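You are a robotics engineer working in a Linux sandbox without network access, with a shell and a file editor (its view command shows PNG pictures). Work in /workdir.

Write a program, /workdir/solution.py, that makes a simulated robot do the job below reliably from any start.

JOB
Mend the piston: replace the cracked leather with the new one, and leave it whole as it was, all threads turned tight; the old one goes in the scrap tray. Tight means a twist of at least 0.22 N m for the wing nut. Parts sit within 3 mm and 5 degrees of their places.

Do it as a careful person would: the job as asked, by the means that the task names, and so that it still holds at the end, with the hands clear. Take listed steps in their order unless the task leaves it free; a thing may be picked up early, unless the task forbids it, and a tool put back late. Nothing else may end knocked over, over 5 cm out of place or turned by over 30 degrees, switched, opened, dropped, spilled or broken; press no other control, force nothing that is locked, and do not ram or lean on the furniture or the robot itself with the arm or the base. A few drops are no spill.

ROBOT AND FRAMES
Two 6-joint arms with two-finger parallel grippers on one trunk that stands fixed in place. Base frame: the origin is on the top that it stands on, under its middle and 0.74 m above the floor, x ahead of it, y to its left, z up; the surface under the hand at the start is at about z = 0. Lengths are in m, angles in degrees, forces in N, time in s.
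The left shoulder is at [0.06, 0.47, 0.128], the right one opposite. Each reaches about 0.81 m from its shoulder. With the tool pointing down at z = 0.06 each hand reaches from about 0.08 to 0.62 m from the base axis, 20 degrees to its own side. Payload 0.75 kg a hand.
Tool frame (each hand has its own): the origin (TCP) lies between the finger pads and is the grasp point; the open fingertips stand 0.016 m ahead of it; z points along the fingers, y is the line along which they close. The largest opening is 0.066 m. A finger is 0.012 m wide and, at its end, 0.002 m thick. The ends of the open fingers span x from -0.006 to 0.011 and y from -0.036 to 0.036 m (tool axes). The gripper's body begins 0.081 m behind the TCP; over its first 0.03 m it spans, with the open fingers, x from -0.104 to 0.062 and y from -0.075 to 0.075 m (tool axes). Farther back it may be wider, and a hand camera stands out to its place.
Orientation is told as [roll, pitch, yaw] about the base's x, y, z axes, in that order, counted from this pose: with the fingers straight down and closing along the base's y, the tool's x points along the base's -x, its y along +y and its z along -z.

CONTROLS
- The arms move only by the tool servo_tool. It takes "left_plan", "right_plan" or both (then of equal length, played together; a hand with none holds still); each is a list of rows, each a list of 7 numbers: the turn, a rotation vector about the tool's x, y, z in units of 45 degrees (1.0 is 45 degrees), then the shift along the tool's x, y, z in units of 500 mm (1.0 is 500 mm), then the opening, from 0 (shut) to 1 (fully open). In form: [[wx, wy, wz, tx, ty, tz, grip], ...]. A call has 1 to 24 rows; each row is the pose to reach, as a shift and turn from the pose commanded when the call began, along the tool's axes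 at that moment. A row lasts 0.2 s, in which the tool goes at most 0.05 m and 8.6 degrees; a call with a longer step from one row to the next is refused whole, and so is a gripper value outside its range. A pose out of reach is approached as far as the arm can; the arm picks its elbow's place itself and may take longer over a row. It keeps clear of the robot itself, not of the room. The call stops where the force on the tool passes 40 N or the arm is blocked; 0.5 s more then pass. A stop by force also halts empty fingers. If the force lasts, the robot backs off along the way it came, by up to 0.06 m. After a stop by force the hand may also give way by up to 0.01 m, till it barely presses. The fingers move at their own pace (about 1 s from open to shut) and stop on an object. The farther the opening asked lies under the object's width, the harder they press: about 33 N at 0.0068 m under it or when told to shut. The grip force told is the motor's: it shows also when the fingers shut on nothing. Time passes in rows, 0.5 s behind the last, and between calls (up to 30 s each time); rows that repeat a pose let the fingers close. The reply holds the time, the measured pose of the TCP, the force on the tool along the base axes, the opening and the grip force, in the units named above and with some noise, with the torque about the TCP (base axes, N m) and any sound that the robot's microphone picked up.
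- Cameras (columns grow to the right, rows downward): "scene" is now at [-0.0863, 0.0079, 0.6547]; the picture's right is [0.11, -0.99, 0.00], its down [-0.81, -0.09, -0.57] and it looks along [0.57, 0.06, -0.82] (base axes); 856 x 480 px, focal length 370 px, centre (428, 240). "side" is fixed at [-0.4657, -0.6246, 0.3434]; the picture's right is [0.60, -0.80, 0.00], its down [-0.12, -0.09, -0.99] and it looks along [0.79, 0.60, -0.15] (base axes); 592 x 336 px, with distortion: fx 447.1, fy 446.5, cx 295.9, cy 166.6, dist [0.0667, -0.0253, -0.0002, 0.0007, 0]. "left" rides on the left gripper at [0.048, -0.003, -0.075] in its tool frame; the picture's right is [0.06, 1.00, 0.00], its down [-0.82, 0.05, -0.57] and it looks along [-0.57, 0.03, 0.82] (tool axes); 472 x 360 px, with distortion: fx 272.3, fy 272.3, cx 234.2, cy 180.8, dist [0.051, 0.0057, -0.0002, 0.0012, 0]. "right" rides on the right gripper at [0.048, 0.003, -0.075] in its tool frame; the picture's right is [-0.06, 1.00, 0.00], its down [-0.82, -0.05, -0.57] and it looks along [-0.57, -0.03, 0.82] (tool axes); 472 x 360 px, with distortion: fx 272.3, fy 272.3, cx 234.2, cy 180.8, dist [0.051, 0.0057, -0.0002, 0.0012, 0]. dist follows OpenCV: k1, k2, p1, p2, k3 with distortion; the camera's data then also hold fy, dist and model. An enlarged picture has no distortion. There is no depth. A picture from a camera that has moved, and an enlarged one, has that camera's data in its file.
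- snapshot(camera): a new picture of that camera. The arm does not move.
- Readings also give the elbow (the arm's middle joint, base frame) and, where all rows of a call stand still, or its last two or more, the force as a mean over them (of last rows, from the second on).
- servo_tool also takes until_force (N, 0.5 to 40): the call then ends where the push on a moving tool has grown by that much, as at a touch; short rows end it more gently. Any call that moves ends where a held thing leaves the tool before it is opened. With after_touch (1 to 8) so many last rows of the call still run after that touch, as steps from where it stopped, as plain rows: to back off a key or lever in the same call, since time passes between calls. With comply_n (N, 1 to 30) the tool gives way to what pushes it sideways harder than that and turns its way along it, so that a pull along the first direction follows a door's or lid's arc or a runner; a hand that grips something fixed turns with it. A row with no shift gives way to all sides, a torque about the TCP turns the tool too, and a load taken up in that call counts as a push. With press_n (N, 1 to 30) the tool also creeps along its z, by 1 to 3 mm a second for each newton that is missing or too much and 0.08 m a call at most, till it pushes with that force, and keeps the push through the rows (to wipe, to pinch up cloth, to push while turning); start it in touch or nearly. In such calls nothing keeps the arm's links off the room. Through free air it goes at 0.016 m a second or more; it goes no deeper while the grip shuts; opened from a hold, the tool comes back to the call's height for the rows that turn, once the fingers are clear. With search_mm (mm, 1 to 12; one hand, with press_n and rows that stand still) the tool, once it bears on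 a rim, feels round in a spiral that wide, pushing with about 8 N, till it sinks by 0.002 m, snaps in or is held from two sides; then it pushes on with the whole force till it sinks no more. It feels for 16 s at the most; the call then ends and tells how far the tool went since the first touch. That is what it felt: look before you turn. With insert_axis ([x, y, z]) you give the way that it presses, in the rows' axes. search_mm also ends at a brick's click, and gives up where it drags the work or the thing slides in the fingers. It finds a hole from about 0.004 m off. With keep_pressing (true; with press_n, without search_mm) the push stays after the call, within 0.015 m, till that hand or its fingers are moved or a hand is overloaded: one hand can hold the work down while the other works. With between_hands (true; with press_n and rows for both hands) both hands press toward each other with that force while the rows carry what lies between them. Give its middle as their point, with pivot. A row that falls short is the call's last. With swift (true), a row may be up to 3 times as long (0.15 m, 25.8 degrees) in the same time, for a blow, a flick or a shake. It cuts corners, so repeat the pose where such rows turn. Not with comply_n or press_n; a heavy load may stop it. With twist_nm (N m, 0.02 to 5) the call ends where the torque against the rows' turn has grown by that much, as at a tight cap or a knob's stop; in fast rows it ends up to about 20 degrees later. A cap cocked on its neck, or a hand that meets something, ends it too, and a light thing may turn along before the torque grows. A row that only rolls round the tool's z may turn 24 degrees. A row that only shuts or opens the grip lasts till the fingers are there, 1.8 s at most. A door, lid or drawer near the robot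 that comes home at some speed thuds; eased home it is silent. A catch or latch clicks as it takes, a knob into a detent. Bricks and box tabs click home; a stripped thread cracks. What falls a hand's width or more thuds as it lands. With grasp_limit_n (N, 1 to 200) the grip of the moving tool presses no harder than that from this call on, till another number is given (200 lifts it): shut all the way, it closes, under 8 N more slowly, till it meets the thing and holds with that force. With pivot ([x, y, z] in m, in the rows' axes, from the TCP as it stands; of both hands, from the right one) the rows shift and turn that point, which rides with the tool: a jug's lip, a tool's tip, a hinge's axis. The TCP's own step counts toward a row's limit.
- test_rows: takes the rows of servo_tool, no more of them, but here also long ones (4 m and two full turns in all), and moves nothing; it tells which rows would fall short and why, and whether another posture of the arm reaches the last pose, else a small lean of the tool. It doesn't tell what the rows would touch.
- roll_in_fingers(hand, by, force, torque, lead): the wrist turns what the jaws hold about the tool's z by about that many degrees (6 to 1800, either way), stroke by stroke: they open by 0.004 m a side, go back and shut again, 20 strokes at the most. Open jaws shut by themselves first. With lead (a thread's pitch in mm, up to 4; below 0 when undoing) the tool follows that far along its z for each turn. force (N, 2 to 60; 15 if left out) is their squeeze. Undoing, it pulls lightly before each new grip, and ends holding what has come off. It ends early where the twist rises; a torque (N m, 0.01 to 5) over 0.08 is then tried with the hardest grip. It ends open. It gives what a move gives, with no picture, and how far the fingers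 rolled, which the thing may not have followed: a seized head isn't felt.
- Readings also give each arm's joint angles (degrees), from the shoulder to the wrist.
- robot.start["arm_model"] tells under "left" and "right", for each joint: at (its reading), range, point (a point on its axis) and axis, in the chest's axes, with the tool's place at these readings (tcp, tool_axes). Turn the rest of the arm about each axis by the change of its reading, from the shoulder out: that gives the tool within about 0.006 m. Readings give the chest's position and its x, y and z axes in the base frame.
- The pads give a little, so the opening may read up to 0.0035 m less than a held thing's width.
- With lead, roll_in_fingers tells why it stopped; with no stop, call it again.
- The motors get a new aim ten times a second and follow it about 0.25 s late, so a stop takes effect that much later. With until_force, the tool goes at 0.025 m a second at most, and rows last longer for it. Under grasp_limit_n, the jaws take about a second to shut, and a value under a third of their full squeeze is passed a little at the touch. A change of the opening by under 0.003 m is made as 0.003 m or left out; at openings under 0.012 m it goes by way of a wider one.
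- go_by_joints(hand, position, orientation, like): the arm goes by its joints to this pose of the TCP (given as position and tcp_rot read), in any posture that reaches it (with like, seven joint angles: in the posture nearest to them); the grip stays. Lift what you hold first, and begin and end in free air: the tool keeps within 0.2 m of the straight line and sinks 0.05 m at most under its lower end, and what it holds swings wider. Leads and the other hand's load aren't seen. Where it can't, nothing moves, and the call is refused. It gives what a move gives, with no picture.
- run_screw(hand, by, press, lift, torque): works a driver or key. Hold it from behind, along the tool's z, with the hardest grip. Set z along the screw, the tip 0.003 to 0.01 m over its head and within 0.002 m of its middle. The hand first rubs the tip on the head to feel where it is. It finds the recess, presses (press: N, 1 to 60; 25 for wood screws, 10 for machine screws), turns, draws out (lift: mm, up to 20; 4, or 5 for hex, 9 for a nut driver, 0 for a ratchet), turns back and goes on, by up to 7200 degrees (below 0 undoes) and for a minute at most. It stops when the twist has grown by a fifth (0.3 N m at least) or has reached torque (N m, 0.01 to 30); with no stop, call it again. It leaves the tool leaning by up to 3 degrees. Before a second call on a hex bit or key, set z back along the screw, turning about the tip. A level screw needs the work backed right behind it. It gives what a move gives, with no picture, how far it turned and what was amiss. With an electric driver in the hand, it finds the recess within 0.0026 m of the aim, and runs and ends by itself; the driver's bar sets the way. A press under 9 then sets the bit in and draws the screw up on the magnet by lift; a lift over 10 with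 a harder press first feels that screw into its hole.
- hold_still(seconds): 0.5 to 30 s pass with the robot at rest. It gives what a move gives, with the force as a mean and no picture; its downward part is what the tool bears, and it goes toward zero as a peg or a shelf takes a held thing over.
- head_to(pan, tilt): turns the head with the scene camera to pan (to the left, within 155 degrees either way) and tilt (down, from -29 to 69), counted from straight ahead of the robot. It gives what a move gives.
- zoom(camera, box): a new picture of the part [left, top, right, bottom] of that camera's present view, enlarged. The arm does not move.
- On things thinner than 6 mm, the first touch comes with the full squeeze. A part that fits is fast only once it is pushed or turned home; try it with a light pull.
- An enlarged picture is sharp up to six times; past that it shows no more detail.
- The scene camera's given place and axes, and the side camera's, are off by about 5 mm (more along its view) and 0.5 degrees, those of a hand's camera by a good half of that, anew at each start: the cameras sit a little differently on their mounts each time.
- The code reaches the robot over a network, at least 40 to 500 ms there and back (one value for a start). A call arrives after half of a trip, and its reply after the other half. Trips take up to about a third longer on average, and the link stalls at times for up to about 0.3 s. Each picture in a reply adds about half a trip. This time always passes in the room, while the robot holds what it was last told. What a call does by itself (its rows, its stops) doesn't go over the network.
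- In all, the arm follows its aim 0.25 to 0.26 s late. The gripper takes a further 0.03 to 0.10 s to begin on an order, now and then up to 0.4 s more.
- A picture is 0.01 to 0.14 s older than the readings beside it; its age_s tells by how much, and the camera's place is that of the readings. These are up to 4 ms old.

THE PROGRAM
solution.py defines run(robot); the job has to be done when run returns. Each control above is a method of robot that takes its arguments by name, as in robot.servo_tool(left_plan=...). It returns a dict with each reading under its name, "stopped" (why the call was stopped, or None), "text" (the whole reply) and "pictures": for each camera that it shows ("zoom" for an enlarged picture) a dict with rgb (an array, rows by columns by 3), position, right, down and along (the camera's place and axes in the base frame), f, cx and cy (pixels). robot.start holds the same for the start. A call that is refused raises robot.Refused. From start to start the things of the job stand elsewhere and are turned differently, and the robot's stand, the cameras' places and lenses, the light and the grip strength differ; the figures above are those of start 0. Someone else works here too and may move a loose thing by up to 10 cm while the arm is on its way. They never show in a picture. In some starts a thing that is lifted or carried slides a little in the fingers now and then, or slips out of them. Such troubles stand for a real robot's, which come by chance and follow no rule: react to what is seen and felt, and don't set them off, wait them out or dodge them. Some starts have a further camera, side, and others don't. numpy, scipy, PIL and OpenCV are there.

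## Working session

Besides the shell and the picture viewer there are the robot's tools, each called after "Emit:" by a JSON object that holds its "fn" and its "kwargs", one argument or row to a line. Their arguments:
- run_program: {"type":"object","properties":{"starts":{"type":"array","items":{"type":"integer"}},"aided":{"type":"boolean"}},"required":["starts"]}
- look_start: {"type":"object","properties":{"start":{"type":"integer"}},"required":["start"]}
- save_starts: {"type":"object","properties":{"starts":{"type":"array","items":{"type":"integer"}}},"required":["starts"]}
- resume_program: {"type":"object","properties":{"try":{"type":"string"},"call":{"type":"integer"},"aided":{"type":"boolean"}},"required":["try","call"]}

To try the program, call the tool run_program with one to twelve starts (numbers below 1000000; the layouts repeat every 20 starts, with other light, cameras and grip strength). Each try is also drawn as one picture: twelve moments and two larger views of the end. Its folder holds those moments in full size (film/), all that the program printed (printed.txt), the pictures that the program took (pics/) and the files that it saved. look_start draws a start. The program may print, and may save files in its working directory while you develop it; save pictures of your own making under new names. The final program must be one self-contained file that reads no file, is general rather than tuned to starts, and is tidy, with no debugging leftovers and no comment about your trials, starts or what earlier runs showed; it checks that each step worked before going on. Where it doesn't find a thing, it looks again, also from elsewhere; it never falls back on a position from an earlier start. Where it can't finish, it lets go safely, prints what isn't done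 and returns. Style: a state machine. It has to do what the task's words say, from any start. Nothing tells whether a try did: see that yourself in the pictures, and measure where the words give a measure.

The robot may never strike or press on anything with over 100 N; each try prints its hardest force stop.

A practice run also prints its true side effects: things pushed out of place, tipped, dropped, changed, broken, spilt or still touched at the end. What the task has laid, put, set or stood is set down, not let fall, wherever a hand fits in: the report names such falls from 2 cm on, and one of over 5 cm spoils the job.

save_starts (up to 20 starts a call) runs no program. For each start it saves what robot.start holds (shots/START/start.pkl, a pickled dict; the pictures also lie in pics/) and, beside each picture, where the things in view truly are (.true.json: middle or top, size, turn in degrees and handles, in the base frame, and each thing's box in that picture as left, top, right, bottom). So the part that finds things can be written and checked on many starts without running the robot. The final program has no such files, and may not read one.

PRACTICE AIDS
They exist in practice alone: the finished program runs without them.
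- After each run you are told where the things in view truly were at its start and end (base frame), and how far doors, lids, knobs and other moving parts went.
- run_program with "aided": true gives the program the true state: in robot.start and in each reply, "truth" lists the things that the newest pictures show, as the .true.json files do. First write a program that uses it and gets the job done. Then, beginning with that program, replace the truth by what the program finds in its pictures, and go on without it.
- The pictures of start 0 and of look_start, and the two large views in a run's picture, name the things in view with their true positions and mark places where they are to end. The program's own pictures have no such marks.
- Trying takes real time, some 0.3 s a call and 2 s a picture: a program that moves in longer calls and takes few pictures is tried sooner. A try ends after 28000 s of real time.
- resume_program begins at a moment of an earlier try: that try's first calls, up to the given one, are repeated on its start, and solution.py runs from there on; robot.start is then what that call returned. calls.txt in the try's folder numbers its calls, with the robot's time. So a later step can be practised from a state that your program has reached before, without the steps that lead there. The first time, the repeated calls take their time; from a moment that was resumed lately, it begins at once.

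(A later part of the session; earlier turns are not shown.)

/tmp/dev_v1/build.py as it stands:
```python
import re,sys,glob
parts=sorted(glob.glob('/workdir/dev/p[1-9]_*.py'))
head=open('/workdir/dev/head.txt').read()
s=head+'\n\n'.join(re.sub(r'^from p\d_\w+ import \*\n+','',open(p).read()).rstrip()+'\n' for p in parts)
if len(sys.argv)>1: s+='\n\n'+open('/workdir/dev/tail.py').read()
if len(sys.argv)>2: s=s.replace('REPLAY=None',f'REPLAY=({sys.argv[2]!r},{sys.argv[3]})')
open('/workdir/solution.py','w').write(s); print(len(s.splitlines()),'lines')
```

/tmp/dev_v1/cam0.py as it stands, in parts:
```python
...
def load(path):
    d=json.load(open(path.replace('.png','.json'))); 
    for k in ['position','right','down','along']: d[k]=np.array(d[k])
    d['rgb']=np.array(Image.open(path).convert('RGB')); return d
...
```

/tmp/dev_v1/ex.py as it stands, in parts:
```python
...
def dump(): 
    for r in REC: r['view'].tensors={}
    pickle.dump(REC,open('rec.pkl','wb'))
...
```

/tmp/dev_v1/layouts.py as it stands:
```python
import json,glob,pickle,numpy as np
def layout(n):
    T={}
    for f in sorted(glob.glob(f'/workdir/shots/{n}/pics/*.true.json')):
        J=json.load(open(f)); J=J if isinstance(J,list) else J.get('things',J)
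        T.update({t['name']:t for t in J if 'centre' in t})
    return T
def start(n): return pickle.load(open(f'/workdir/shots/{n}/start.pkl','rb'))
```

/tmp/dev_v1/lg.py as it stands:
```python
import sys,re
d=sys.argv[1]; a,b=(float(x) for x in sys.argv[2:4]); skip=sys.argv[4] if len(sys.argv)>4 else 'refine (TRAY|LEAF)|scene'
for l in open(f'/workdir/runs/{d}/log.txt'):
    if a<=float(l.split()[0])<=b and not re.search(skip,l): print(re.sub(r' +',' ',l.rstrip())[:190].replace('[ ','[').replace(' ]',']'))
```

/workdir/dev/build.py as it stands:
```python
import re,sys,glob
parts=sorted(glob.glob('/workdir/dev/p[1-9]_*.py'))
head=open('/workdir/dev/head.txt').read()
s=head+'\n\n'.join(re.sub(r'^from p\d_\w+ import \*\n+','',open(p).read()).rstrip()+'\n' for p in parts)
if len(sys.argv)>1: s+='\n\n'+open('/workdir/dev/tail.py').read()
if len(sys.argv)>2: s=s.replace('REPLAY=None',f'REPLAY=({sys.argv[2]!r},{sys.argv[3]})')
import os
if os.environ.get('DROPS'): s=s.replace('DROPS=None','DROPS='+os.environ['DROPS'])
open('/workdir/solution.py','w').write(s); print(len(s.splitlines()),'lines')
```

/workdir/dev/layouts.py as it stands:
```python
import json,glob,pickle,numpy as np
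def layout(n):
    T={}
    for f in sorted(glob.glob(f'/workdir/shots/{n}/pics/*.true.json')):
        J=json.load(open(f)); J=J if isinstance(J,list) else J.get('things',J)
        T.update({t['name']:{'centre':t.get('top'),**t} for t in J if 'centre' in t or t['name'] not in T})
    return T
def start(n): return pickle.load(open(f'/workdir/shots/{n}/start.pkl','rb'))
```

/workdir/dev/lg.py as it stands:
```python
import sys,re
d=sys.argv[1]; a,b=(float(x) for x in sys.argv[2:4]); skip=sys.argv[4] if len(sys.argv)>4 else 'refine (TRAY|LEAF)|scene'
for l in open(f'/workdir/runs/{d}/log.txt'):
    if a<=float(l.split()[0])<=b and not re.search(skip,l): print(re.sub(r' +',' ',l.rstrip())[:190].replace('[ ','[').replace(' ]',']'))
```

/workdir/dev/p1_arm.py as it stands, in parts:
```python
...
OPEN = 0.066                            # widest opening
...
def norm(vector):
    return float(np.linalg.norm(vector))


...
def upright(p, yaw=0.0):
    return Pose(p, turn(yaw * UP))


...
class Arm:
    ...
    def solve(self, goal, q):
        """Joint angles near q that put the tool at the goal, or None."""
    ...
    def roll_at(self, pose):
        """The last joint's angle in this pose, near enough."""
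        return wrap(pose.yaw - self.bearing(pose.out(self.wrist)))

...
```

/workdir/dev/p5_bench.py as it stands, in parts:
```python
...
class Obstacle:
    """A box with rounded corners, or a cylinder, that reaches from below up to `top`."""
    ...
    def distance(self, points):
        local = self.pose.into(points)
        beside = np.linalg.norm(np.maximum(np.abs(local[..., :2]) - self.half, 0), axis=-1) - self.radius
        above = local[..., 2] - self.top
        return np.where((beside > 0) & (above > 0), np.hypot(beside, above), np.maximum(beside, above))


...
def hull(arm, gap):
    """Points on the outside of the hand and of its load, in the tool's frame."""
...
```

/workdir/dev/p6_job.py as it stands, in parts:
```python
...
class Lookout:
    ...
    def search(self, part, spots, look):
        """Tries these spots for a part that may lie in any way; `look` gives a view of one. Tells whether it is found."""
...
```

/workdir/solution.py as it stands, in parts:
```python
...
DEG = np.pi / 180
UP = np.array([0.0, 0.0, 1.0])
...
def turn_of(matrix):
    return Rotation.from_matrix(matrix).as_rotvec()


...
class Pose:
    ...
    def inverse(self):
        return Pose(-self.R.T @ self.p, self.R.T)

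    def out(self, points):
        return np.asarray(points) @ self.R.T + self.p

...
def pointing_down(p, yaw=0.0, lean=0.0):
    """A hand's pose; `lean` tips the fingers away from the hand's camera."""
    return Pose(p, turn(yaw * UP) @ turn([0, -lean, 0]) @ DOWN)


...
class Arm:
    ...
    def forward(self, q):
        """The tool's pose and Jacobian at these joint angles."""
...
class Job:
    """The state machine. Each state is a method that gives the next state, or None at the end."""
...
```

```bash
cd /workdir/dev; python3 summ.py 035 | cut -c1-220; python3 lg.py 035_start66 140 420 | head -70
```

```text
035/56 TRAY:0.58#33 rode:0.5#45 | uns 0 F 0 stop [] Tz [0.7, 0.63] 
035/57 hW:0.21#52 inN:0.53#11 rode:0.47#44 | uns 3 F 0 stop [] Tz [0.71, 0.55] ['the weight is not where it w']
035/58 hC:0.11#28 | uns 0 F 0 stop [] Tz [0.67, 0.58] ['the cracked leather is not w']
035/59 P:0.61#65 rode:0.52#45 | uns 1 F 0 stop [] Tz [0.67, 0.59] 
035/60 P:0.59#55 rode:0.51#63 | uns 0 F 0 stop [] Tz [0.65, 0.59] ['the weight has left the left']
035/61 inC:0.59#33 rode:0.49#44 | uns 1 F 0 stop [] Tz [0.68, 0.66] 
035/62 hS:0.12#46 rode:0.57#44 | uns 1 F 0 stop [] Tz [0.62, 0.55] ['the spreader is not where it']
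035/63  | uns 0 F 0 stop [] Tz [0.72, 0.62] 
035/64 hS:0.09#46 rode:0.4#44 | uns 4 F 0 stop [] Tz [0.62, 0.58] ['the spreader is not where it']
035/65 P:0.61#64 rode:0.57#44 | uns 2 F 0 stop [] Tz [0.74, 0.65] 
035/66  | uns 2 F 0 stop [] Tz [-0.13, -0.04] ['the wing nut has left the le', 'the left hand does not get t', 'the left hand cannot reach [', 'the left hand cannot reach [', 'the left hand cannot reach [', 'the left han
035/67 hW:0.17#52 rode:0.59#44 | uns 0 F 0 stop [] Tz [0.64, 0.57] ['the weight is not where it w']
141 shut left [168.2 140.1 133.1] yaw -163 lean 0.2 q6 -90 0.0231
144 roll 180 [165.1 139. 133.9] q6 89.0 Tz -0.09 0.0231
150 shut left [168.1 140.3 134.3] yaw -163 lean 0.2 q6 -90 0.0231
152 roll 180 [165.2 139.1 134.9] q6 88.6 Tz -0.12 0.0231
160 shut left [167.9 140. 135.1] yaw -163 lean 0.2 q6 -90 0.0231
162 roll 180 [165.1 139. 135.6] q6 89.3 Tz -0.13 0.0231
168 shut left [167.3 139.9 136.2] yaw -163 lean 0.1 q6 -90 0.0231
171 roll 180 [166.4 139.3 136.6] q6 89.4 Tz -0.04 0.0231
174 press left [166.4 139.3 143.7] left -0.2 F [-0.8 2.3 -4.3]
174 #9 held NUT [-1.6 0. 20.1] d [-1.6 -0.3 0.6] [0.4 0.3 2.2] 0.76
177 #10 held NUT [-1.6 -0. 20.1] d [-1.6 -0. 0.6] [0.8 0.3 2.3] 0.7
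177 PARK call 86 ['wing nut', None] 3 cpu 19
177 #11 held NUT [-1.6 -0. 20.2] d [-0. -0. 0.] [0.1 -0. -0.1] 0.71
183 !! left call 88 ['stopped in row 6 (left hand): the held thing left the tool; the commanded pose is now the measured one'] gap 0.0
183 TROUBLE Trouble('the wing nut has left the left hand') call 88 ['park:1433', 'set_down:1806', 'travel:1167', 'move:316', 'follow:294']
183 RECOVER call 88 ['wing nut', None] 3 cpu 21
184 shut left [194.5 181.4 159.1] yaw -12 lean 1.5 q6 53 0.0
185 SURVEY call 90 [None, None] 3 cpu 21
191 #12 piston [-0.3 -0.1 0.6] [-0.3 -0.2 -0.] 834 0.85
191 #13 piston [-0.3 -0.2 0.6] [-0.3 -0.2 -0.] 991 0.68
191 #14 piston [-0.3 -0.1 0.6] [-0.3 -0.2 -0.1] 980 0.67
191 #15 piston [-0.4 -0.2 0.8] [-0.3 -0.2 -0.1] 972 0.68
191 #16 piston [-0.3 -0.2 0.6] [-0.3 -0.2 -0.] 977 0.66
191 FETCH call 104 [None, None] 3 cpu 168
191 right left lean 5 span 47.0 open 66 pinch 6 left 47 merit -23
191 right left lean 5 span 47.0 open 66 pinch 6 left 47 merit -23
357 #25 lying NUT hand [160.9 350.2 0.3] [151.6 355.4 13.7] tilt 90 yaw 165 0.73 2s
372 unsettled left [22.9 -30.8 -51.8] [3.3 3.3] [1.5 1.5]
376 unsettled left [30.8 -38.8 -60.7] [5.1 5.1] [1.5 1.5]
376 TROUBLE Trouble('the left hand does not get to its place') call 118 ['fetch:1463', 'home_in:1704', 'reach:1592']
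376 RECOVER call 118 [None, None] 3 cpu 175
376 SURVEY call 118 [None, None] 3 cpu 175
392 #28 lying NUT hand [145.3 350.9 -0.3] [154.9 356.6 13.8] tilt 96 yaw 165 0.69 20s
414 #29 lying NUT hand [589.9 496.4 -0.3] None None 0.0 0s
```

View /workdir/runs/035_start66/film.png

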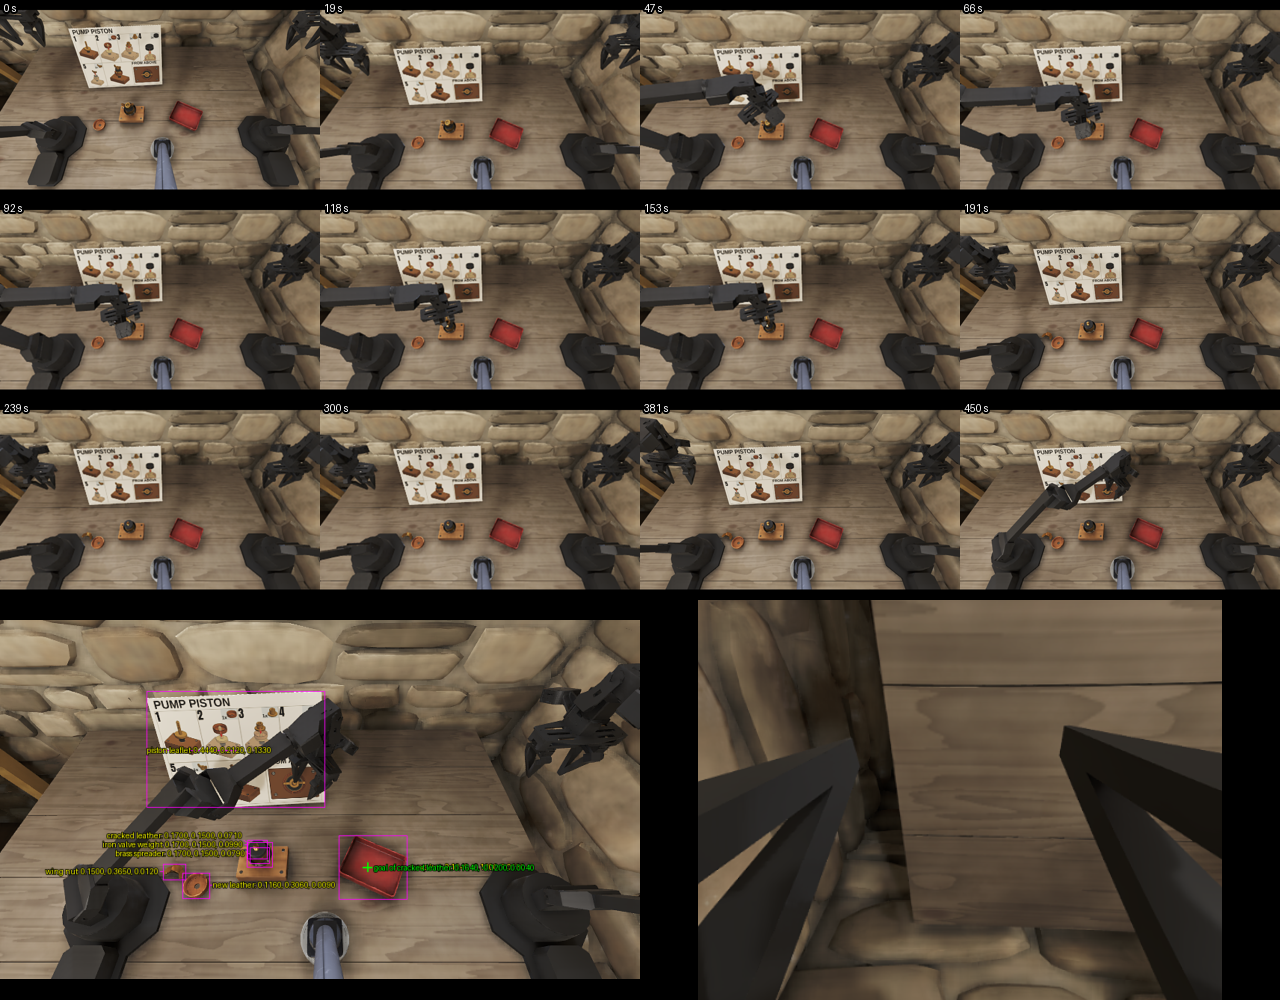

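```bash
cd /workdir/dev; python3 lg.py 035_start66 376 460 'zzz' | cut -c1-200 | head -24; python3 - <<'E'
import pickle,numpy as np
np.set_printoptions(precision=1,suppress=True,linewidth=200)
C=pickle.load(open('/workdir/runs/035_start66/calls.pkl','rb'))
for i,(n,k,r) in enumerate(C):
    if i>=104:
        extra=[l for l in r.get('text','').split('\n') if not l.startswith(('left_','right','chest','head','time','stops so far'))]
        print(i,n,len(k.get('left_plan',[])),r.get('time_s'),r.get('left_position'),r.get('left_joint angles'),r.get('left_wrist_force'),str(extra)[:150] if n=='servo_tool' else '')
print(C[0][2]['arm_model']['left']['range'])
E
```

```text
376 unsettled left [30.8 -38.8 -60.7] [5.1 5.1] [1.5 1.5]
376 TROUBLE Trouble('the left hand does not get to its place') call 118 ['fetch:1463', 'home_in:1704', 'reach:1592']
376 RECOVER call 118 [None, None] 3 cpu 175
376 SURVEY call 118 [None, None] 3 cpu 175
381 #26 refine TRAY [160.5 -130.3 1.6] 63.7 0.93
381 #26 refine LEAFLET [347.2 195.1 2.2] 4.2 0.98
381 #27 stand CUP scene [113.8 294.9 0.7] [-0. -0. 0.1] 0 0.93
392 #28 lying NUT hand [145.3 350.9 -0.3] [154.9 356.6 13.8] tilt 96 yaw 165 0.69 20s
414 #29 lying NUT hand [589.9 496.4 -0.3] None None 0.0 0s
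423 #30 lying NUT hand [334.7 4. -0.3] [374.9 -6.2 21.] tilt 101 yaw 71 0.39 18s
446 #31 lying NUT hand [165.3 352.7 -0.3] None None 0.0 0s
446 TROUBLE Trouble('the left hand cannot reach [0.3 0.1 0.2]') call 136 ['survey:1378', '<genexpr>:1378', 'search:1319', 'peer_at:1665', 'travel:1167', 'move:313']
446 RECOVER call 136 [None, None] 3 cpu 218
446 SURVEY call 136 [None, None] 3 cpu 218
446 TROUBLE Trouble('the left hand cannot reach [0.3 0.1 0.2]') call 136 ['survey:1372', 'rest:1573', 'travel:1167', 'move:313']
446 RECOVER call 136 [None, None] 3 cpu 218
446 SURVEY call 136 [None, None] 3 cpu 218
446 TROUBLE Trouble('the left hand cannot reach [0.3 0.1 0.2]') call 136 ['survey:1372', 'rest:1573', 'travel:1167', 'move:313']
446 RECOVER call 136 [None, None] 3 cpu 218
446 SURVEY call 136 [None, None] 3 cpu 218
446 TROUBLE Trouble('the left hand cannot reach [0.3 0.1 0.2]') call 136 ['survey:1372', 'rest:1573', 'travel:1167', 'move:313']
446 RECOVER call 136 [None, None] 3 cpu 218
446 SURVEY call 136 [None, None] 3 cpu 218
446 TROUBLE Trouble('the left hand cannot reach [0.3 0.1 0.2]') call 136 ['survey:1372', 'rest:1573', 'travel:1167', 'move:313']
104 zoom 0 None None None None 
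105 servo_tool 1 351.1 [0.2945, 0.4778, 0.2186] [-5.1, -23.2, 0.0, 114.9, 3.7, 88.9, -1.1] [3.8, 0.3, 3.9] ["left joints allow a turn about the tool's z of: [170.0, -170.0]"]
106 servo_tool 24 355.6 [0.1501, 0.362, 0.1051] [50.5, -43.4, 0.0, 149.4, -0.3, 69.7, 40.5] [-1.5, 0.9, 5.2] ["left hand out of reach, approached as far as the arm can: row 18 (row 18: the arm would meet the robot's body; short by 0.005 m and 0.0 degrees)", "
107 servo_tool 2 356.8 [0.1494, 0.3615, 0.1046] [50.8, -43.2, 0.0, 149.4, -0.2, 69.6, 40.7] [0.5, 1.6, -0.9] ["left joints allow a turn about the tool's z of: [210.0, -130.0]"]
108 zoom 0 None None None None 
109 servo_tool 10 361.1 [0.1507, 0.3647, 0.1054] [49.1, -43.4, 0.0, 149.3, 0.1, 70.3, 39.5] [-2.0, 0.1, 5.7] ["left hand out of reach, approached as far as the arm can: row 4 (row 4: the arm would meet the robot's body; short by 0.005 m and 0.0 degrees)", "le
110 servo_tool 9 363.2 [0.1478, 0.3699, 0.1038] [48.7, -43.3, 0.0, 149.5, 0.1, 71.6, 39.0] [-1.6, 0.9, 5.6] ["left hand out of reach, approached as far as the arm can: row 6 (row 6: the arm would meet the robot's body; short by 0.005 m and 0.0 degrees)", "le
111 servo_tool 9 365.2 [0.144, 0.3744, 0.1023] [48.7, -43.0, 0.0, 149.7, 0.0, 73.1, 39.6] [-2.4, 0.2, 5.0] ["left hand out of reach, approached as far as the arm can: row 6 (row 6: the arm would meet the robot's body; short by 0.004 m and 0.0 degrees)", "le
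112 servo_tool 9 367.3 [0.1403, 0.3801, 0.1015] [48.6, -42.6, 0.0, 149.7, -0.2, 74.9, 39.5] [-1.9, 0.8, 4.8] ["left hand out of reach, approached as far as the arm can: row 6 (row 6: the arm would meet the robot's body; short by 0.004 m and 0.0 degrees)", "le
113 servo_tool 9 369.4 [0.1347, 0.3857, 0.101] [48.7, -42.4, 0.0, 149.8, -0.2, 77.0, 39.5] [-0.3, 0.9, 4.2] ["left hand out of reach, approached as far as the arm can: row 6 (row 6: the arm would meet the robot's body; short by 0.004 m and 0.0 degrees)", "le
114 servo_tool 9 371.7 [0.1282, 0.3928, 0.1006] [48.6, -42.4, 0.0, 150.0, 0.0, 79.4, 39.7] [-0.4, 0.3, 3.8] ["left hand out of reach, approached as far as the arm can: row 7 (row 7: the arm would meet the robot's body; short by 0.005 m and 1.0 degrees)", "le
115 servo_tool 10 372.9 [0.1197, 0.4008, 0.1088] [48.9, -42.4, 0.0, 148.8, 0.1, 84.6, 40.0] [-2.4, 1.5, -5.0] ["left hand out of reach, approached as far as the arm can: row 2 (row 2: the arm would meet the robot's body; short by 0.022 m and 5.0 degrees)", "le
116 servo_tool 11 374.0 [0.1198, 0.4007, 0.109] [48.9, -42.4, 0.0, 148.8, 0.1, 84.6, 40.0] [-2.0, 1.7, -4.4] ["left hand out of reach, approached as far as the arm can: row 1 (row 1: the arm would meet the robot's body; short by 0.023 m and 6.0 degrees)", "le
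117 servo_tool 11 375.0 [0.1199, 0.4006, 0.1092] [48.9, -42.4, 0.0, 148.7, 0.1, 84.6, 40.0] [-2.2, 2.2, -3.7] ["left hand out of reach, approached as far as the arm can: row 1 (row 1: the arm would meet the robot's body; short by 0.024 m and 6.0 degrees)", "le
118 servo_tool 11 376.1 [0.1198, 0.4004, 0.1096] [48.9, -42.4, 0.0, 148.7, 0.1, 84.6, 40.0] [-1.9, 2.3, -3.2] ["left hand out of reach, approached as far as the arm can: row 1 (row 1: the arm would meet the robot's body; short by 0.023 m and 6.0 degrees)", "le
119 servo_tool 19 380.8 [0.2951, 0.4867, 0.2529] [-0.9, -15.0, 0.0, 102.4, -3.9, 105.4, 4.1] [2.6, 0.2, -0.9] ["left joints allow a turn about the tool's z of: [180.0, -170.0]"]
120 snapshot 0 None None None None 
121 zoom 0 None None None None 
122 zoom 0 None None None None 
123 snapshot 0 None None None None 
124 servo_tool 20 391.3 [0.1302, 0.3712, 0.2168] [48.7, -35.8, 0.0, 125.2, 3.7, 105.8, 0.6] [0.4, 0.9, -0.9] ["left joints allow a turn about the tool's z of: [170.0, -170.0]"]
125 servo_tool 1 392.3 [0.1304, 0.3711, 0.2169] [48.7, -35.8, 0.0, 125.2, 3.7, 105.7, 0.6] [0.7, -0.1, -1.4] ["left joints allow a turn about the tool's z of: [170.0, -170.0]"]
126 zoom 0 None None None None 
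127 servo_tool 1 413.7 [0.1313, 0.3701, 0.2179] [48.8, -35.9, 0.0, 124.9, 3.7, 105.6, 0.6] [1.8, 0.0, 0.2] ["left joints allow a turn about the tool's z of: [170.0, -170.0]"]
128 zoom 0 None None None None 
129 servo_tool 24 420.0 [0.3395, 0.0406, 0.1212] [55.4, 49.4, 0.0, 33.9, 4.4, 111.9, 1.1] [-10.5, 15.8, -4.2] ["left joints allow a turn about the tool's z of: [170.0, -170.0]"]
130 servo_tool 5 421.9 [0.3402, 0.0384, 0.1164] [55.4, 50.0, 0.0, 33.5, 4.5, 111.5, 1.1] [11.1, -16.3, 3.5] ["left joints allow a turn about the tool's z of: [170.0, -170.0]"]
131 servo_tool 1 422.9 [0.3402, 0.0384, 0.1159] [55.4, 50.0, 0.0, 33.7, 4.5, 111.4, 1.1] [11.2, -14.7, 3.6] ["left joints allow a turn about the tool's z of: [170.0, -170.0]"]
132 zoom 0 None None None None 
133 servo_tool 24 443.3 [0.334, 0.0528, 0.123] [54.9, 56.5, 0.0, 21.4, 5.5, 124.9, 1.5] [-5.1, 7.0, -1.3] ['left hand out of reach, approached as far as the arm can: row 2 (row 2: joint 5 at its end (1 is at the shoulder); short by 0.003 m and 3.0 degrees)
134 servo_tool 2 444.5 [0.334, 0.0528, 0.1221] [54.8, 57.4, 0.0, 20.0, 5.8, 125.8, 1.8] [-8.2, 11.6, -1.9] ["left joints allow a turn about the tool's z of: [170.0, -170.0]"]
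135 servo_tool 1 445.6 [0.334, 0.0528, 0.1221] [54.8, 57.4, 0.0, 19.9, 5.9, 125.8, 1.8] [-7.9, 9.9, -2.5] ["left joints allow a turn about the tool's z of: [170.0, -170.0]"]
136 zoom 0 None None None None 
137 servo_tool 1 448.4 [0.3342, 0.0528, 0.1221] [54.8, 57.5, 0.0, 19.8, 5.9, 125.9, 1.9] [-5.7, 8.6, -1.0] ["left joints allow a turn about the tool's z of: [170.0, -170.0]"]
138 servo_tool 0 449.5 [0.3343, 0.0528, 0.1221] [54.8, 57.5, 0.0, 19.8, 5.9, 125.9, 1.9] [-6.1, 8.7, -1.9] []
[[-175.0, 175.0], [-104.0, 70.0], [0.0, 0.0], [2.0, 178.0], [-175.0, 175.0], [-105.0, 126.0], [-175.0, 175.0]]
```

```bash
cd /workdir/dev; cat > t_short.py <<'E'
import pickle,glob,re,sys,numpy as np,collections
for d in sorted(sum([glob.glob(f'/workdir/runs/{a}*') for a in sys.argv[1:]],[])):
    try: C=pickle.load(open(d+'/calls.pkl','rb'))
    except Exception: continue
    hits=[]; el=[]
    for i,(n,k,r) in enumerate(C):
        if n!='servo_tool': continue
        for side in('left','right'):
            if side+'_plan' in k: el.append(r[side+'_joint angles'][3])
        for l in r['text'].split('\n'):
            if 'out of reach' in l or 'short' in l: hits.append((i,l))
    print(d.split('/')[-1],'elbow %.0f..%.0f'%(min(el),max(el)),len(hits),[(i,re.sub(r'.*\(row \d+: ','',l)[:70]) for i,l in hits[:2]])
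E
python3 t_short.py 032 033 034 035; python3 - <<'E'
import pickle
C=pickle.load(open('/workdir/runs/035_start66/calls.pkl','rb'))
print([k for k in C[106][2]]); print(C[106][2]['text'][:1500]); print(C[133][2]['text'][:700])
E
```

```text
032_start1 elbow 27..121 0 []
032_start11 elbow 27..139 0 []
032_start12 elbow 28..145 0 []
032_start16 elbow 20..129 0 []
032_start17 elbow 34..126 0 []
032_start18 elbow 33..120 0 []
032_start19 elbow 28..124 0 []
032_start5 elbow 26..117 0 []
033_start44 elbow 40..133 0 []
033_start45 elbow 28..118 0 []
033_start46 elbow 27..154 0 []
033_start47 elbow 52..128 0 []
033_start48 elbow 29..143 0 []
033_start49 elbow 39..120 0 []
033_start50 elbow 29..126 0 []
033_start51 elbow 33..118 0 []
033_start52 elbow 27..130 0 []
033_start53 elbow 29..128 0 []
033_start54 elbow 34..132 0 []
033_start55 elbow 36..136 0 []
034_start1 elbow 25..121 0 []
034_start13 elbow 28..129 0 []
034_start16 elbow 55..148 0 []
034_start18 elbow 23..128 0 []
034_start5 elbow 27..136 0 []
034_start9 elbow 40..121 0 []
035_start56 elbow 51..142 0 []
035_start57 elbow 38..128 0 []
035_start58 elbow 43..126 0 []
035_start59 elbow 27..118 0 []
035_start60 elbow 46..133 0 []
035_start61 elbow 27..120 0 []
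035_start62 elbow 29..131 0 []
035_start63 elbow 28..125 0 []
035_start64 elbow 41..132 0 []
035_start65 elbow 28..116 0 []
035_start66 elbow 20..150 12 [(106, "the arm would meet the robot's body; short by 0.005 m and 0.0 degrees)"), (109, "the arm would meet the robot's body; short by 0.005 m and 0.0 degrees)")]
035_start67 elbow 48..127 0 []
['stopped', 'text', 'time_s', 'left_position', 'left_tcp_rot', 'left_wrist_force', 'left_ft_torque', 'left_finger_gap', 'left_finger_force', 'left_joint angles', 'left_elbow', 'left hand out of reach, approached as far as the arm can', 'right_position', 'right_tcp_rot', 'right_wrist_force', 'right_ft_torque', 'right_finger_gap', 'right_finger_force', 'right_joint angles', 'right_elbow', "left joints allow a turn about the tool's z of", 'chest position', 'chest axes', 'head pan, tilt', 'pictures']
time_s: 355.6
left_position: [0.1501, 0.362, 0.1051]
left_tcp_rot: [-2.6, -3.5, -10.0]
left_wrist_force: [-1.5, 0.9, 5.2]
left_ft_torque: [0.23, 0.17, -0.03]
left_finger_gap: 0.066
left_finger_force: 0.1
left_joint angles: [50.5, -43.4, 0.0, 149.4, -0.3, 69.7, 40.5]
left_elbow: [-0.0443, 0.596, 0.3869]
left hand out of reach, approached as far as the arm can: row 18 (row 18: the arm would meet the robot's body; short by 0.005 m and 0.0 degrees)
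right_position: [0.2986, -0.4698, 0.2196]
right_tcp_rot: [0.0, 0.0, 0.2]
right_wrist_force: [0.2, 0.1, -0.1]
right_ft_torque: [-0.02, -0.02, 0.02]
right_finger_gap: 0.066
right_finger_force: 0.0
right_joint angles: [0.1, -22.8, 0.0, 114.3, 0.0, 88.5, -0.2]
right_elbow: [-0.001, -0.4702, 0.4282]
left joints allow a turn about the tool's z of: [90.0, -10.0]
chest position: [-0.0002, 0.0001, 0.1281]
chest axes: [[1.0, 0.0, 0.0], [0.0, 1.0, 0.0], [0.0, 0.0, 1.0]]
head pan, tilt: [-0.1, 54.9]
time_s: 443.3
left_position: [0.334, 0.0528, 0.123]
left_tcp_rot: [-5.1, 22.8, -56.6]
left_wrist_force: [-5.1, 7.0, -1.3]
left_ft_torque: [-0.24, -0.24, 0.0]
left_finger_gap: 0.066
left_finger_force: 0.0
left_joint angles: [54.9, 56.5, 0.0, 21.4, 5.5, 124.9, 1.5]
left_elbow: [0.223, 0.2382, 0.2441]
left hand out of reach, approached as far as the arm can: row 2 (row 2: joint 5 at its end (1 is at the shoulder); short by 0.003 m and 3.0 degrees)
right_position: [0.2986, -0.4698, 0.2196]
right_tcp_rot: [0.0, 0.0, 0.2]
right_wrist_force: [-0.4, -0.1, -0.1]
right_ft_torque: [0.0, 0.01, 0.01]
right_finger_gap: 0.066
right_finger_force: 0.1
right_joint angles: [0.1, -22.8, 0.0, 114.3, 0.0, 88.5, -
```

```bash
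cd /workdir/dev; python3 build.py; cat >> ../solution.py <<'E'


import pickle, re
def run(robot):
    job=Job(robot); arm=job.left; out=[]
    start=arm.forward(arm.aim)[0]
    for bearing,z,lean,roll in product((-50,),(0.02,0.065,0.12,0.18),(-35,-15,0,20,45),(-150,-120,-90,-60,-30,0,30,60,90,120,150)):
        b=bearing*DEG; way=np.array([np.cos(b),np.sin(b),0]); foot=np.r_[arm.shoulder[:2],z]
        goals=[pointing_down(foot+0.3*way+0.1*UP,b+roll*DEG*0.5,0)]+[pointing_down(foot+r*way,b+roll*DEG,lean*DEG) for r in np.arange(0.30,0.075,-0.01)]
        steps=[start.inverse()*g for g in goals]
        rows=[[float(v) for v in [*turn_of(s.R)/(45*DEG),*s.p/0.5,1.0]] for s in steps]
        try: r=robot.test_rows(left_plan=rows); t=r['text']
        except Exception as e: t='EXC '+str(e)
        out.append((bearing,z,lean,roll,t))
    pickle.dump((out,{k:v for k,v in robot.start.items()}),open('map.pkl','wb'))
    print(out[0][-1][:700]); print(out[137][-1][:700])
E
```

```text
1882 lines
```

Emit:
{"fn": "run_program", "kwargs": {
  "starts": [66],
  "aided": true
}}

```text
start 66: the program ran to its end; ended at 75 s after 220 calls; force stops 0; side effects: none; picture: runs/036_start66/film.png
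truly, at the start (base frame, m): new leather middle [0.116, 0.306, 0.009], turned 133.0 degrees; brass spreader middle [0.17, 0.15, 0.079], turned -90.0 degrees; iron valve weight middle [0.17, 0.15, 0.099], turned -90.0 degrees; wing nut middle [0.17, 0.15, 0.12], turned -90.0 degrees; cracked leather middle [0.17, 0.15, 0.071], turned -90.0 degrees; scrap tray top [0.164, -0.12, 0.004], turned -116.0 degrees; piston leaflet middle [0.444, 0.212, 0.133], turned -87.0 degrees
truly, at the end (base frame, m): new leather middle [0.116, 0.306, 0.009], turned 133.0 degrees; brass spreader middle [0.17, 0.15, 0.079], turned -90.0 degrees; iron valve weight middle [0.17, 0.15, 0.099], turned -90.0 degrees; wing nut middle [0.17, 0.15, 0.12], turned -90.0 degrees; cracked leather middle [0.17, 0.15, 0.071], turned -90.0 degrees; scrap tray top [0.164, -0.12, 0.004], turned -116.0 degrees; piston leaflet middle [0.444, 0.212, 0.133], turned -87.0 degrees
left hand would fall short: row 2, 3, 4, 5, 6, 7, 8, 9, 10, 11, 12, 13, 14, 15, 16, 17, 18, 19, 20, 21, 22, 23, 24 (row 2: joint 6 at its end (1 is at the shoulder); short by 0.019 m and 52.0 degrees; no clear posture reaches the last pose from here)
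every row is in reach
```

```bash
cd /workdir/dev; python3 build.py; cat > t_map.py <<'E'
import pickle,re,sys,numpy as np
sys.path.insert(0,'/workdir'); from solution import *
out,start=pickle.load(open('/workdir/runs/036_start66/map.pkl','rb'))
R=np.arange(0.30,0.075,-0.01)
import collections
T=collections.defaultdict(list)
for b,z,lean,roll,t in out:
    m=re.search(r'\(row (\d+): ([^;]*);',t)
    if not m: T[z,lean].append('  ok ')
    else:
        k=int(m[1])-2; T[z,lean].append('%3d%s'%(round(R[max(k,0)]*1e3),'B ' if 'body' in m[2] else 'j'+m[2][6] if 'joint' in m[2] else '? '))
print('roll',(-150,-120,-90,-60,-30,0,30,60,90,120,150))
for k,v in T.items(): print('%5.3f %4d'%k,' '.join(v))
print(set(re.search(r'\(row (\d+): ([^;]*);',t)[2] for *_,t in out if '(row' in t))
E
python3 t_map.py
```

```text
1882 lines
roll (-150, -120, -90, -60, -30, 0, 30, 60, 90, 120, 150)
0.020  -35 300j6 200B  160B  140B  120B  110B  130B  150B  170B  200B  240B 
0.020  -15 300j6 180B  170B  160B  130B  110B  140B  160B  170B  180B  180B 
0.020    0 300j6 170B  170B  170B  140B  130B  160B  170B  170B  170B  140B 
0.020   20 300j6 160B  170B  180B  180B  190B  170B  190B  170B  150B  120B 
0.020   45 300j6 150B  170B  210B  210B  210B  210B  200B  160B  140B  110B 
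0.065  -35 300j6 170B  150B  140B  130B  120B  140B  150B  160B  170B  200B 
0.065  -15 300j6 160B  150B  150B  130B  120B  140B  150B  160B  160B  140B 
0.065    0 300j6 160B  160B  150B  130B  120B  140B  160B  160B  150B  130B 
0.065   20 300j6 150B  160B  160B  140B  120B  150B  160B  150B  150B  120B 
0.065   45 300j6 150B  160B  190B  190B  210B  180B  180B  150B  140B  130B 
0.120  -35 300j6 120B  100B   90B   80B    ok   80B   90B   90B  100B  130B 
0.120  -15 300j6 100B   90B   90B   80B    ok   80B   90B   90B   80B   80B 
0.120    0 300j6  80B   90B   90B   80B    ok   80B   90B   90B   90B    ok 
0.120   20 300j6  90B   90B   90B   90B    ok  100B  100B   90B   90B    ok 
0.120   45 300j6  90B   90B  120B  150B  130B  150B  130B  100B   90B    ok 
0.180  -35 300j6  90B   80B    ok    ok    ok    ok    ok   80B   80B   90B 
0.180  -15 300j6   ok    ok    ok    ok    ok    ok    ok    ok    ok    ok 
0.180    0 300j6   ok    ok    ok    ok    ok    ok    ok    ok    ok    ok 
0.180   20 300j6   ok    ok    ok    ok    ok    ok    ok    ok    ok    ok 
0.180   45 300j6   ok   80B   90B  110B  110B  110B  100B   80B    ok    ok 
{"the arm would meet the robot's body", 'joint 6 at its end (1 is at the shoulder)'}
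```

```bash
cd /workdir/dev; cat > t_map2.py <<'E'
import pickle,re,sys,numpy as np,collections,types
sys.path.insert(0,'/workdir'); from solution import *
out,start=pickle.load(open('/workdir/runs/036_start66/map.pkl','rb'))
job=Job(types.SimpleNamespace(start=start)); arm=job.left; B=job.bench
print(arm.points,arm.wrist,arm.zero/DEG)
R=np.arange(0.30,0.075,-0.01); pts=hull(arm,OPEN)
T=collections.defaultdict(list); U=collections.defaultdict(list); rows=[]
for b,z,lean,roll,t in out:
    if roll==-150: continue
    m=re.search(r'\(row (\d+): ([^;]*);',t); k=int(m[1])-2 if m else len(R)
    way=np.array([np.cos(b*DEG),np.sin(b*DEG),0]); foot=np.r_[arm.shoulder[:2],z]
    if not m: T[z,lean].append('    .    '); continue
    g=pointing_down(foot+R[k]*way,(b+roll)*DEG,lean*DEG)
    seed = np.r_[-arm.sense * arm.bearing(g.out(arm.wrist)), 0.2, 1.6, 0, 1.4, arm.sense * arm.roll_at(g)]
    q=arm.solve(g,seed)
    P=g.out(pts); c=min(o.distance(P).min() for o in B.robot[3:])
    d=np.linalg.norm(P-arm.shoulder,axis=1).min()
    T[z,lean].append('%3d/%2d/%3s'%(c*1e3,d*1e3,'-' if q is None else int(q[2]/DEG)))
for k,v in T.items(): print('%5.3f %4d'%k,' '.join(v))
E
python3 t_map2.py
```

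```text
[[0.0598 0.4701 0.0801]
 [0.0598 0.4701 0.1281]
 [0.0134 0.4866 0.43  ]
 [0.1779 0.428  0.5274]
 [0.2602 0.3986 0.5761]
 [0.2597 0.3989 0.4714]] [-6.13846348e-05 -5.09362589e-07 -1.99702645e-01] [ 1.9630e+01 -2.0490e+01  8.1340e+01 -5.0000e-02  1.1946e+02  1.9540e+01]
0.020  -35   6/104/156  -2/85/151 -12/80/147 -14/99/145 -12/106/146 -10/108/144  -7/89/145   4/95/150   6/104/156   2/106/160
0.020  -15   8/82/156   5/95/153   0/76/150 -13/74/153 -13/72/156  -4/83/151   0/76/150   5/95/153   8/82/156 -19/41/160
0.020    0   8/72/154   6/95/154   7/75/154  -4/59/159   4/68/160  12/76/155   7/75/154   6/95/154   8/72/154 -32/18/159
0.020   20   2/64/149   5/95/152   8/83/157   0/66/162  28/90/163  -9/57/164  17/92/155   5/95/152  -3/55/150 -15/34/152
0.020   45  -5/83/141   1/95/148  13/114/155  -5/64/168 -22/27/176  -5/64/168  13/104/156  -4/85/149 -11/74/143 -17/82/143
0.065  -35   5/72/156  22/80/149  25/89/144  29/115/141  30/122/141  30/123/139  30/97/142  31/89/148   5/72/156 -15/47/161
0.065  -15  13/63/154  22/77/151  15/72/147  23/80/148  29/87/149  29/88/147  15/72/148  29/87/150  13/63/154 -44/12/160
0.065    0  13/66/150  29/86/150   6/59/152   0/53/154   8/60/156   9/62/153  16/68/150  29/86/150   5/57/152 -23/19/154
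0.065   20   7/72/146  27/87/149  13/63/155 -21/32/162 -21/31/165 -16/39/160  13/63/155  21/78/151   7/72/146   2/59/148
0.065   45  27/105/139  28/92/147  17/89/155  -5/54/167  -2/54/171 -13/46/168   9/81/156  22/83/148  27/97/141  27/117/137
0.120  -35  -9/42/153 -10/48/149   0/50/145   3/56/143     .       3/56/143   0/50/145 -15/39/150 -27/25/154 -36/10/158
0.120  -15 -16/37/151 -14/39/150  -8/46/148   7/59/147     .       7/59/147  -8/46/148 -14/39/150 -27/24/153 -13/45/154
0.120    0 -22/31/151 -16/40/150 -16/40/150   1/56/151     .       1/56/151 -16/40/150 -16/40/150 -16/39/150     .    
0.120   20  -8/47/147 -15/40/150 -23/30/153  -3/47/155     .       4/46/155 -15/37/152 -15/40/150  -8/47/147     .    
0.120   45   2/52/144 -15/40/149 -12/41/155 -21/27/161 -20/28/  - -21/27/161 -10/47/154 -10/48/148   2/52/144     .    
0.180  -35   7/67/144  -3/59/140     .         .         .         .         .      -3/59/141   1/62/144  17/78/147
0.180  -15     .         .         .         .         .         .         .         .         .         .    
0.180    0     .         .         .         .         .         .         .         .         .         .    
0.180   20     .         .         .         .         .         .         .         .         .         .    
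0.180   45     .      -3/57/142   4/64/146  23/65/151  23/66/  -  23/65/151   8/69/146  -3/57/141     .         .    
```

```bash
cd /workdir/dev; cat t_plan.py | head -60; cat > t_map3.py <<'E'
import pickle,re,sys,numpy as np,collections,types
sys.path.insert(0,'/workdir'); from solution import *
out,start=pickle.load(open('/workdir/runs/036_start66/map.pkl','rb'))
job=Job(types.SimpleNamespace(start=start)); arm=job.left
R=np.arange(0.30,0.075,-0.01); pts=hull(arm,OPEN)
S=[]
for b,z,lean,roll,t in out:
    m=re.search(r'\(row (\d+): ([^;]*);',t)
    if roll==-150 or not m: continue
    way=np.array([np.cos(b*DEG),np.sin(b*DEG),0]); foot=np.r_[arm.shoulder[:2],z]
    S.append((z,lean,roll,R[int(m[1])-2],np.array([pointing_down(foot+r*way,(b+roll)*DEG,lean*DEG).out(pts) for r in np.arange(0.3,0.05,-.002)])))
for spec in ([(0.02,.12),(0.085,.072),(0.17,.05)],[(0.02,.12),(0.17,.085)],[(0.02,.12),(0.18,.085)],[(0.02,.12),(0.16,.088),(0.19,.06)],[(0.02,.12),(0.18,.09)]):
    O=[Obstacle(upright([*arm.shoulder[:2],0]),t,r) for t,r in spec]; D=[]
    for z,lean,roll,rb,P in S:
        c=np.min([o.distance(P).min(-1) for o in O],0); mine=0.3-.002*np.argmax(np.r_[c,-1]<0)
        D.append((mine-rb-.005)*1e3)
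    D=np.array(D); print(spec,np.percentile(D,[0,5,25,50,75]).round(),[S[i][:3] for i in np.argsort(D)[:4]])
E
python3 t_map3.py
```

```text
import sys,time,io,contextlib,traceback
from p6_job import *
import p6_job as J
from layouts import *
np.set_printoptions(precision=3,suppress=True,linewidth=200)
class Rob:
    class Refused(Exception): pass
W={}
def follow(self,path,free):
    b=W['job'].bench; pts=hull(self,self.gap); W['last']=self.load or W.get('last')
    for q in path:
        p=self.true_at(q)[0]
        if norm((p.p-b.piston.p)[:2])>.02:
            c=b.clearance(p.out(pts),W.get('but') or W['last'])
            if c<W['clear'][0]: W['clear']=(round(float(c),4),W['state'],self.side,p.p)
    self.q=path[-1].copy(); self.aim=self.q.copy()
def roll(self,angle,rise=0,pace=0,rest=0,**o):
    self.q=self.q+np.r_[0,0,0,0,0,self.sense*angle]; self.torque=np.array([0,0,.6 if W['job'].bench.nut_height<=.1061 and angle<=0 else 0.])
def jaws(self,o): self.grip=float(np.clip(o/OPEN,0,1)); self.gap=o or self.span
Arm.follow=follow; Arm.roll=roll; Arm.jaws=jaws; Arm.slacken=lambda s:None
Arm.grips=lambda s:s.grip==0
def press(self,goal,step=0):
    self.move(goal); return .004
Arm.press=press; Job.ease_onto_thread=lambda *a:None
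class Sim(Job):
    def try_sight(s,arm,spread=None): return [0.]*6
    def calibrate(s,arm):
        p=s.bench.piston; yaw=arm.bearing(p.p); s.bench.travel(arm,arm.within_reach(pointing_down(upright(p.p,yaw).out([-.05,0,.21]),yaw))); arm.calibrated=True
    def look_in_hand(s,arm): return True
    def see_nut(s): return upright(s.bench.on_rod(s.bench.nut_height).p,W['nutyaw'])
    def nut_lifts(s): return True
    def close_on(s,arm,part,span): arm.span=span; Job.close_on(s,arm,part,span)
    def still_there(s,arm,part,stance):
        W['but']=part
        if stance.cost>0: W['notes'].append(f'{part.name[:3]}{arm.side[0]}:{stance.cost*1e3:.0f}')
        return True
    def see_tray(s,arm): pass
    def fetch(s):
        b=s.bench; part=b.old if not b.in_tray(b.old.pose) else b.mended[len(b.stack)]
        if W['shove'] and part.name not in W['shoved']:
            W['shoved'].append(part.name); rng=W['rng']
            for _ in range(200):
                a=rng.uniform(0,7); p=part.pose.moved(rng.uniform(.04,.1)*np.array([np.cos(a),np.sin(a),0]),rng.uniform(-.3,.3)*UP)
                if b.clearance((p.p+.01*UP)[None],part)>part.radius+.001 and not np.all(np.abs(b.tray.into(p.p)[:2])<[.07,.055]) and p.p[0]>0: part.pose=p; break
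        W['part']=part
        return Job.fetch(s)
def sim(n,seed):
    r=Rob(); r.start=start(n); T=layout(n); job=Sim(r); b=job.bench; rng=np.random.default_rng(seed)
    W.clear(); W.update(job=job,clear=(1,),notes=[],shove=seed>0,shoved=[],rng=rng,nutyaw=rng.uniform(0,3.14))
    b.piston=upright([*T['wing nut']['centre'][:2],0]); b.tray=upright([*T['scrap tray']['centre'][:2],0],T['scrap tray']['yaw']*DEG)
    if 'piston leaflet' in T:
        t=T['piston leaflet']; y=(t['yaw']+90)*DEG; b.leaflet=upright([*t['centre'][:2],0],y)*Pose([-.096,0,0])
    b.new.pose=upright([*T['new leather']['centre'][:2],0]); job.lookout.survey=lambda c:[]
    J.hand_view=lambda *a:type('V',(),{'screens':[]}); J.matches=lambda v,s,g,*a:[(1,b.piston if s is ROD_END else b.tray)]; J.refine=lambda v,s,p,*a:(p,1.)
    state=job.survey; k=0; t0=time.time()
    try:
        while state:
            W['state']=state.__name__; W['but']=None; state=state(); k+=1; assert k<90,'loop'
        res='ok' if not job.undone() else str(job.undone())
    except Exception as e: res=f"FAIL {W['state']} {e!r} {[x.name for x in traceback.extract_tb(e.__traceback__)][1:]} {W.get('part') and W['part'].pose and W['part'].pose.p} piston {b.piston.p}"
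[(0.02, 0.12), (0.085, 0.072), (0.17, 0.05)] [-65. -44. -21.  -9.  11.] [(0.18, 45, 0), (0.18, 45, -30), (0.18, 45, 30), (0.02, 45, -60)]
[(0.02, 0.12), (0.17, 0.085)] [-35. -21.  -1.  19.  45.] [(0.18, 45, 0), (0.065, -35, 30), (0.02, 45, -60), (0.065, -35, 0)]
[(0.02, 0.12), (0.18, 0.085)] [-33. -21.  -1.  23.  45.] [(0.065, -35, 30), (0.02, 45, -60), (0.065, -35, 0), (0.065, 45, 150)]
[(0.02, 0.12), (0.16, 0.088), (0.19, 0.06)] [-41. -19.   1.  23.  45.] [(0.18, 45, 0), (0.065, 45, -120), (0.065, -35, 30), (0.065, -35, 0)]
[(0.02, 0.12), (0.18, 0.09)] [-27. -15.   5.  25.  51.] [(0.065, -35, 0), (0.065, -35, 30), (0.02, 45, -60), (0.18, 45, 0)]
```

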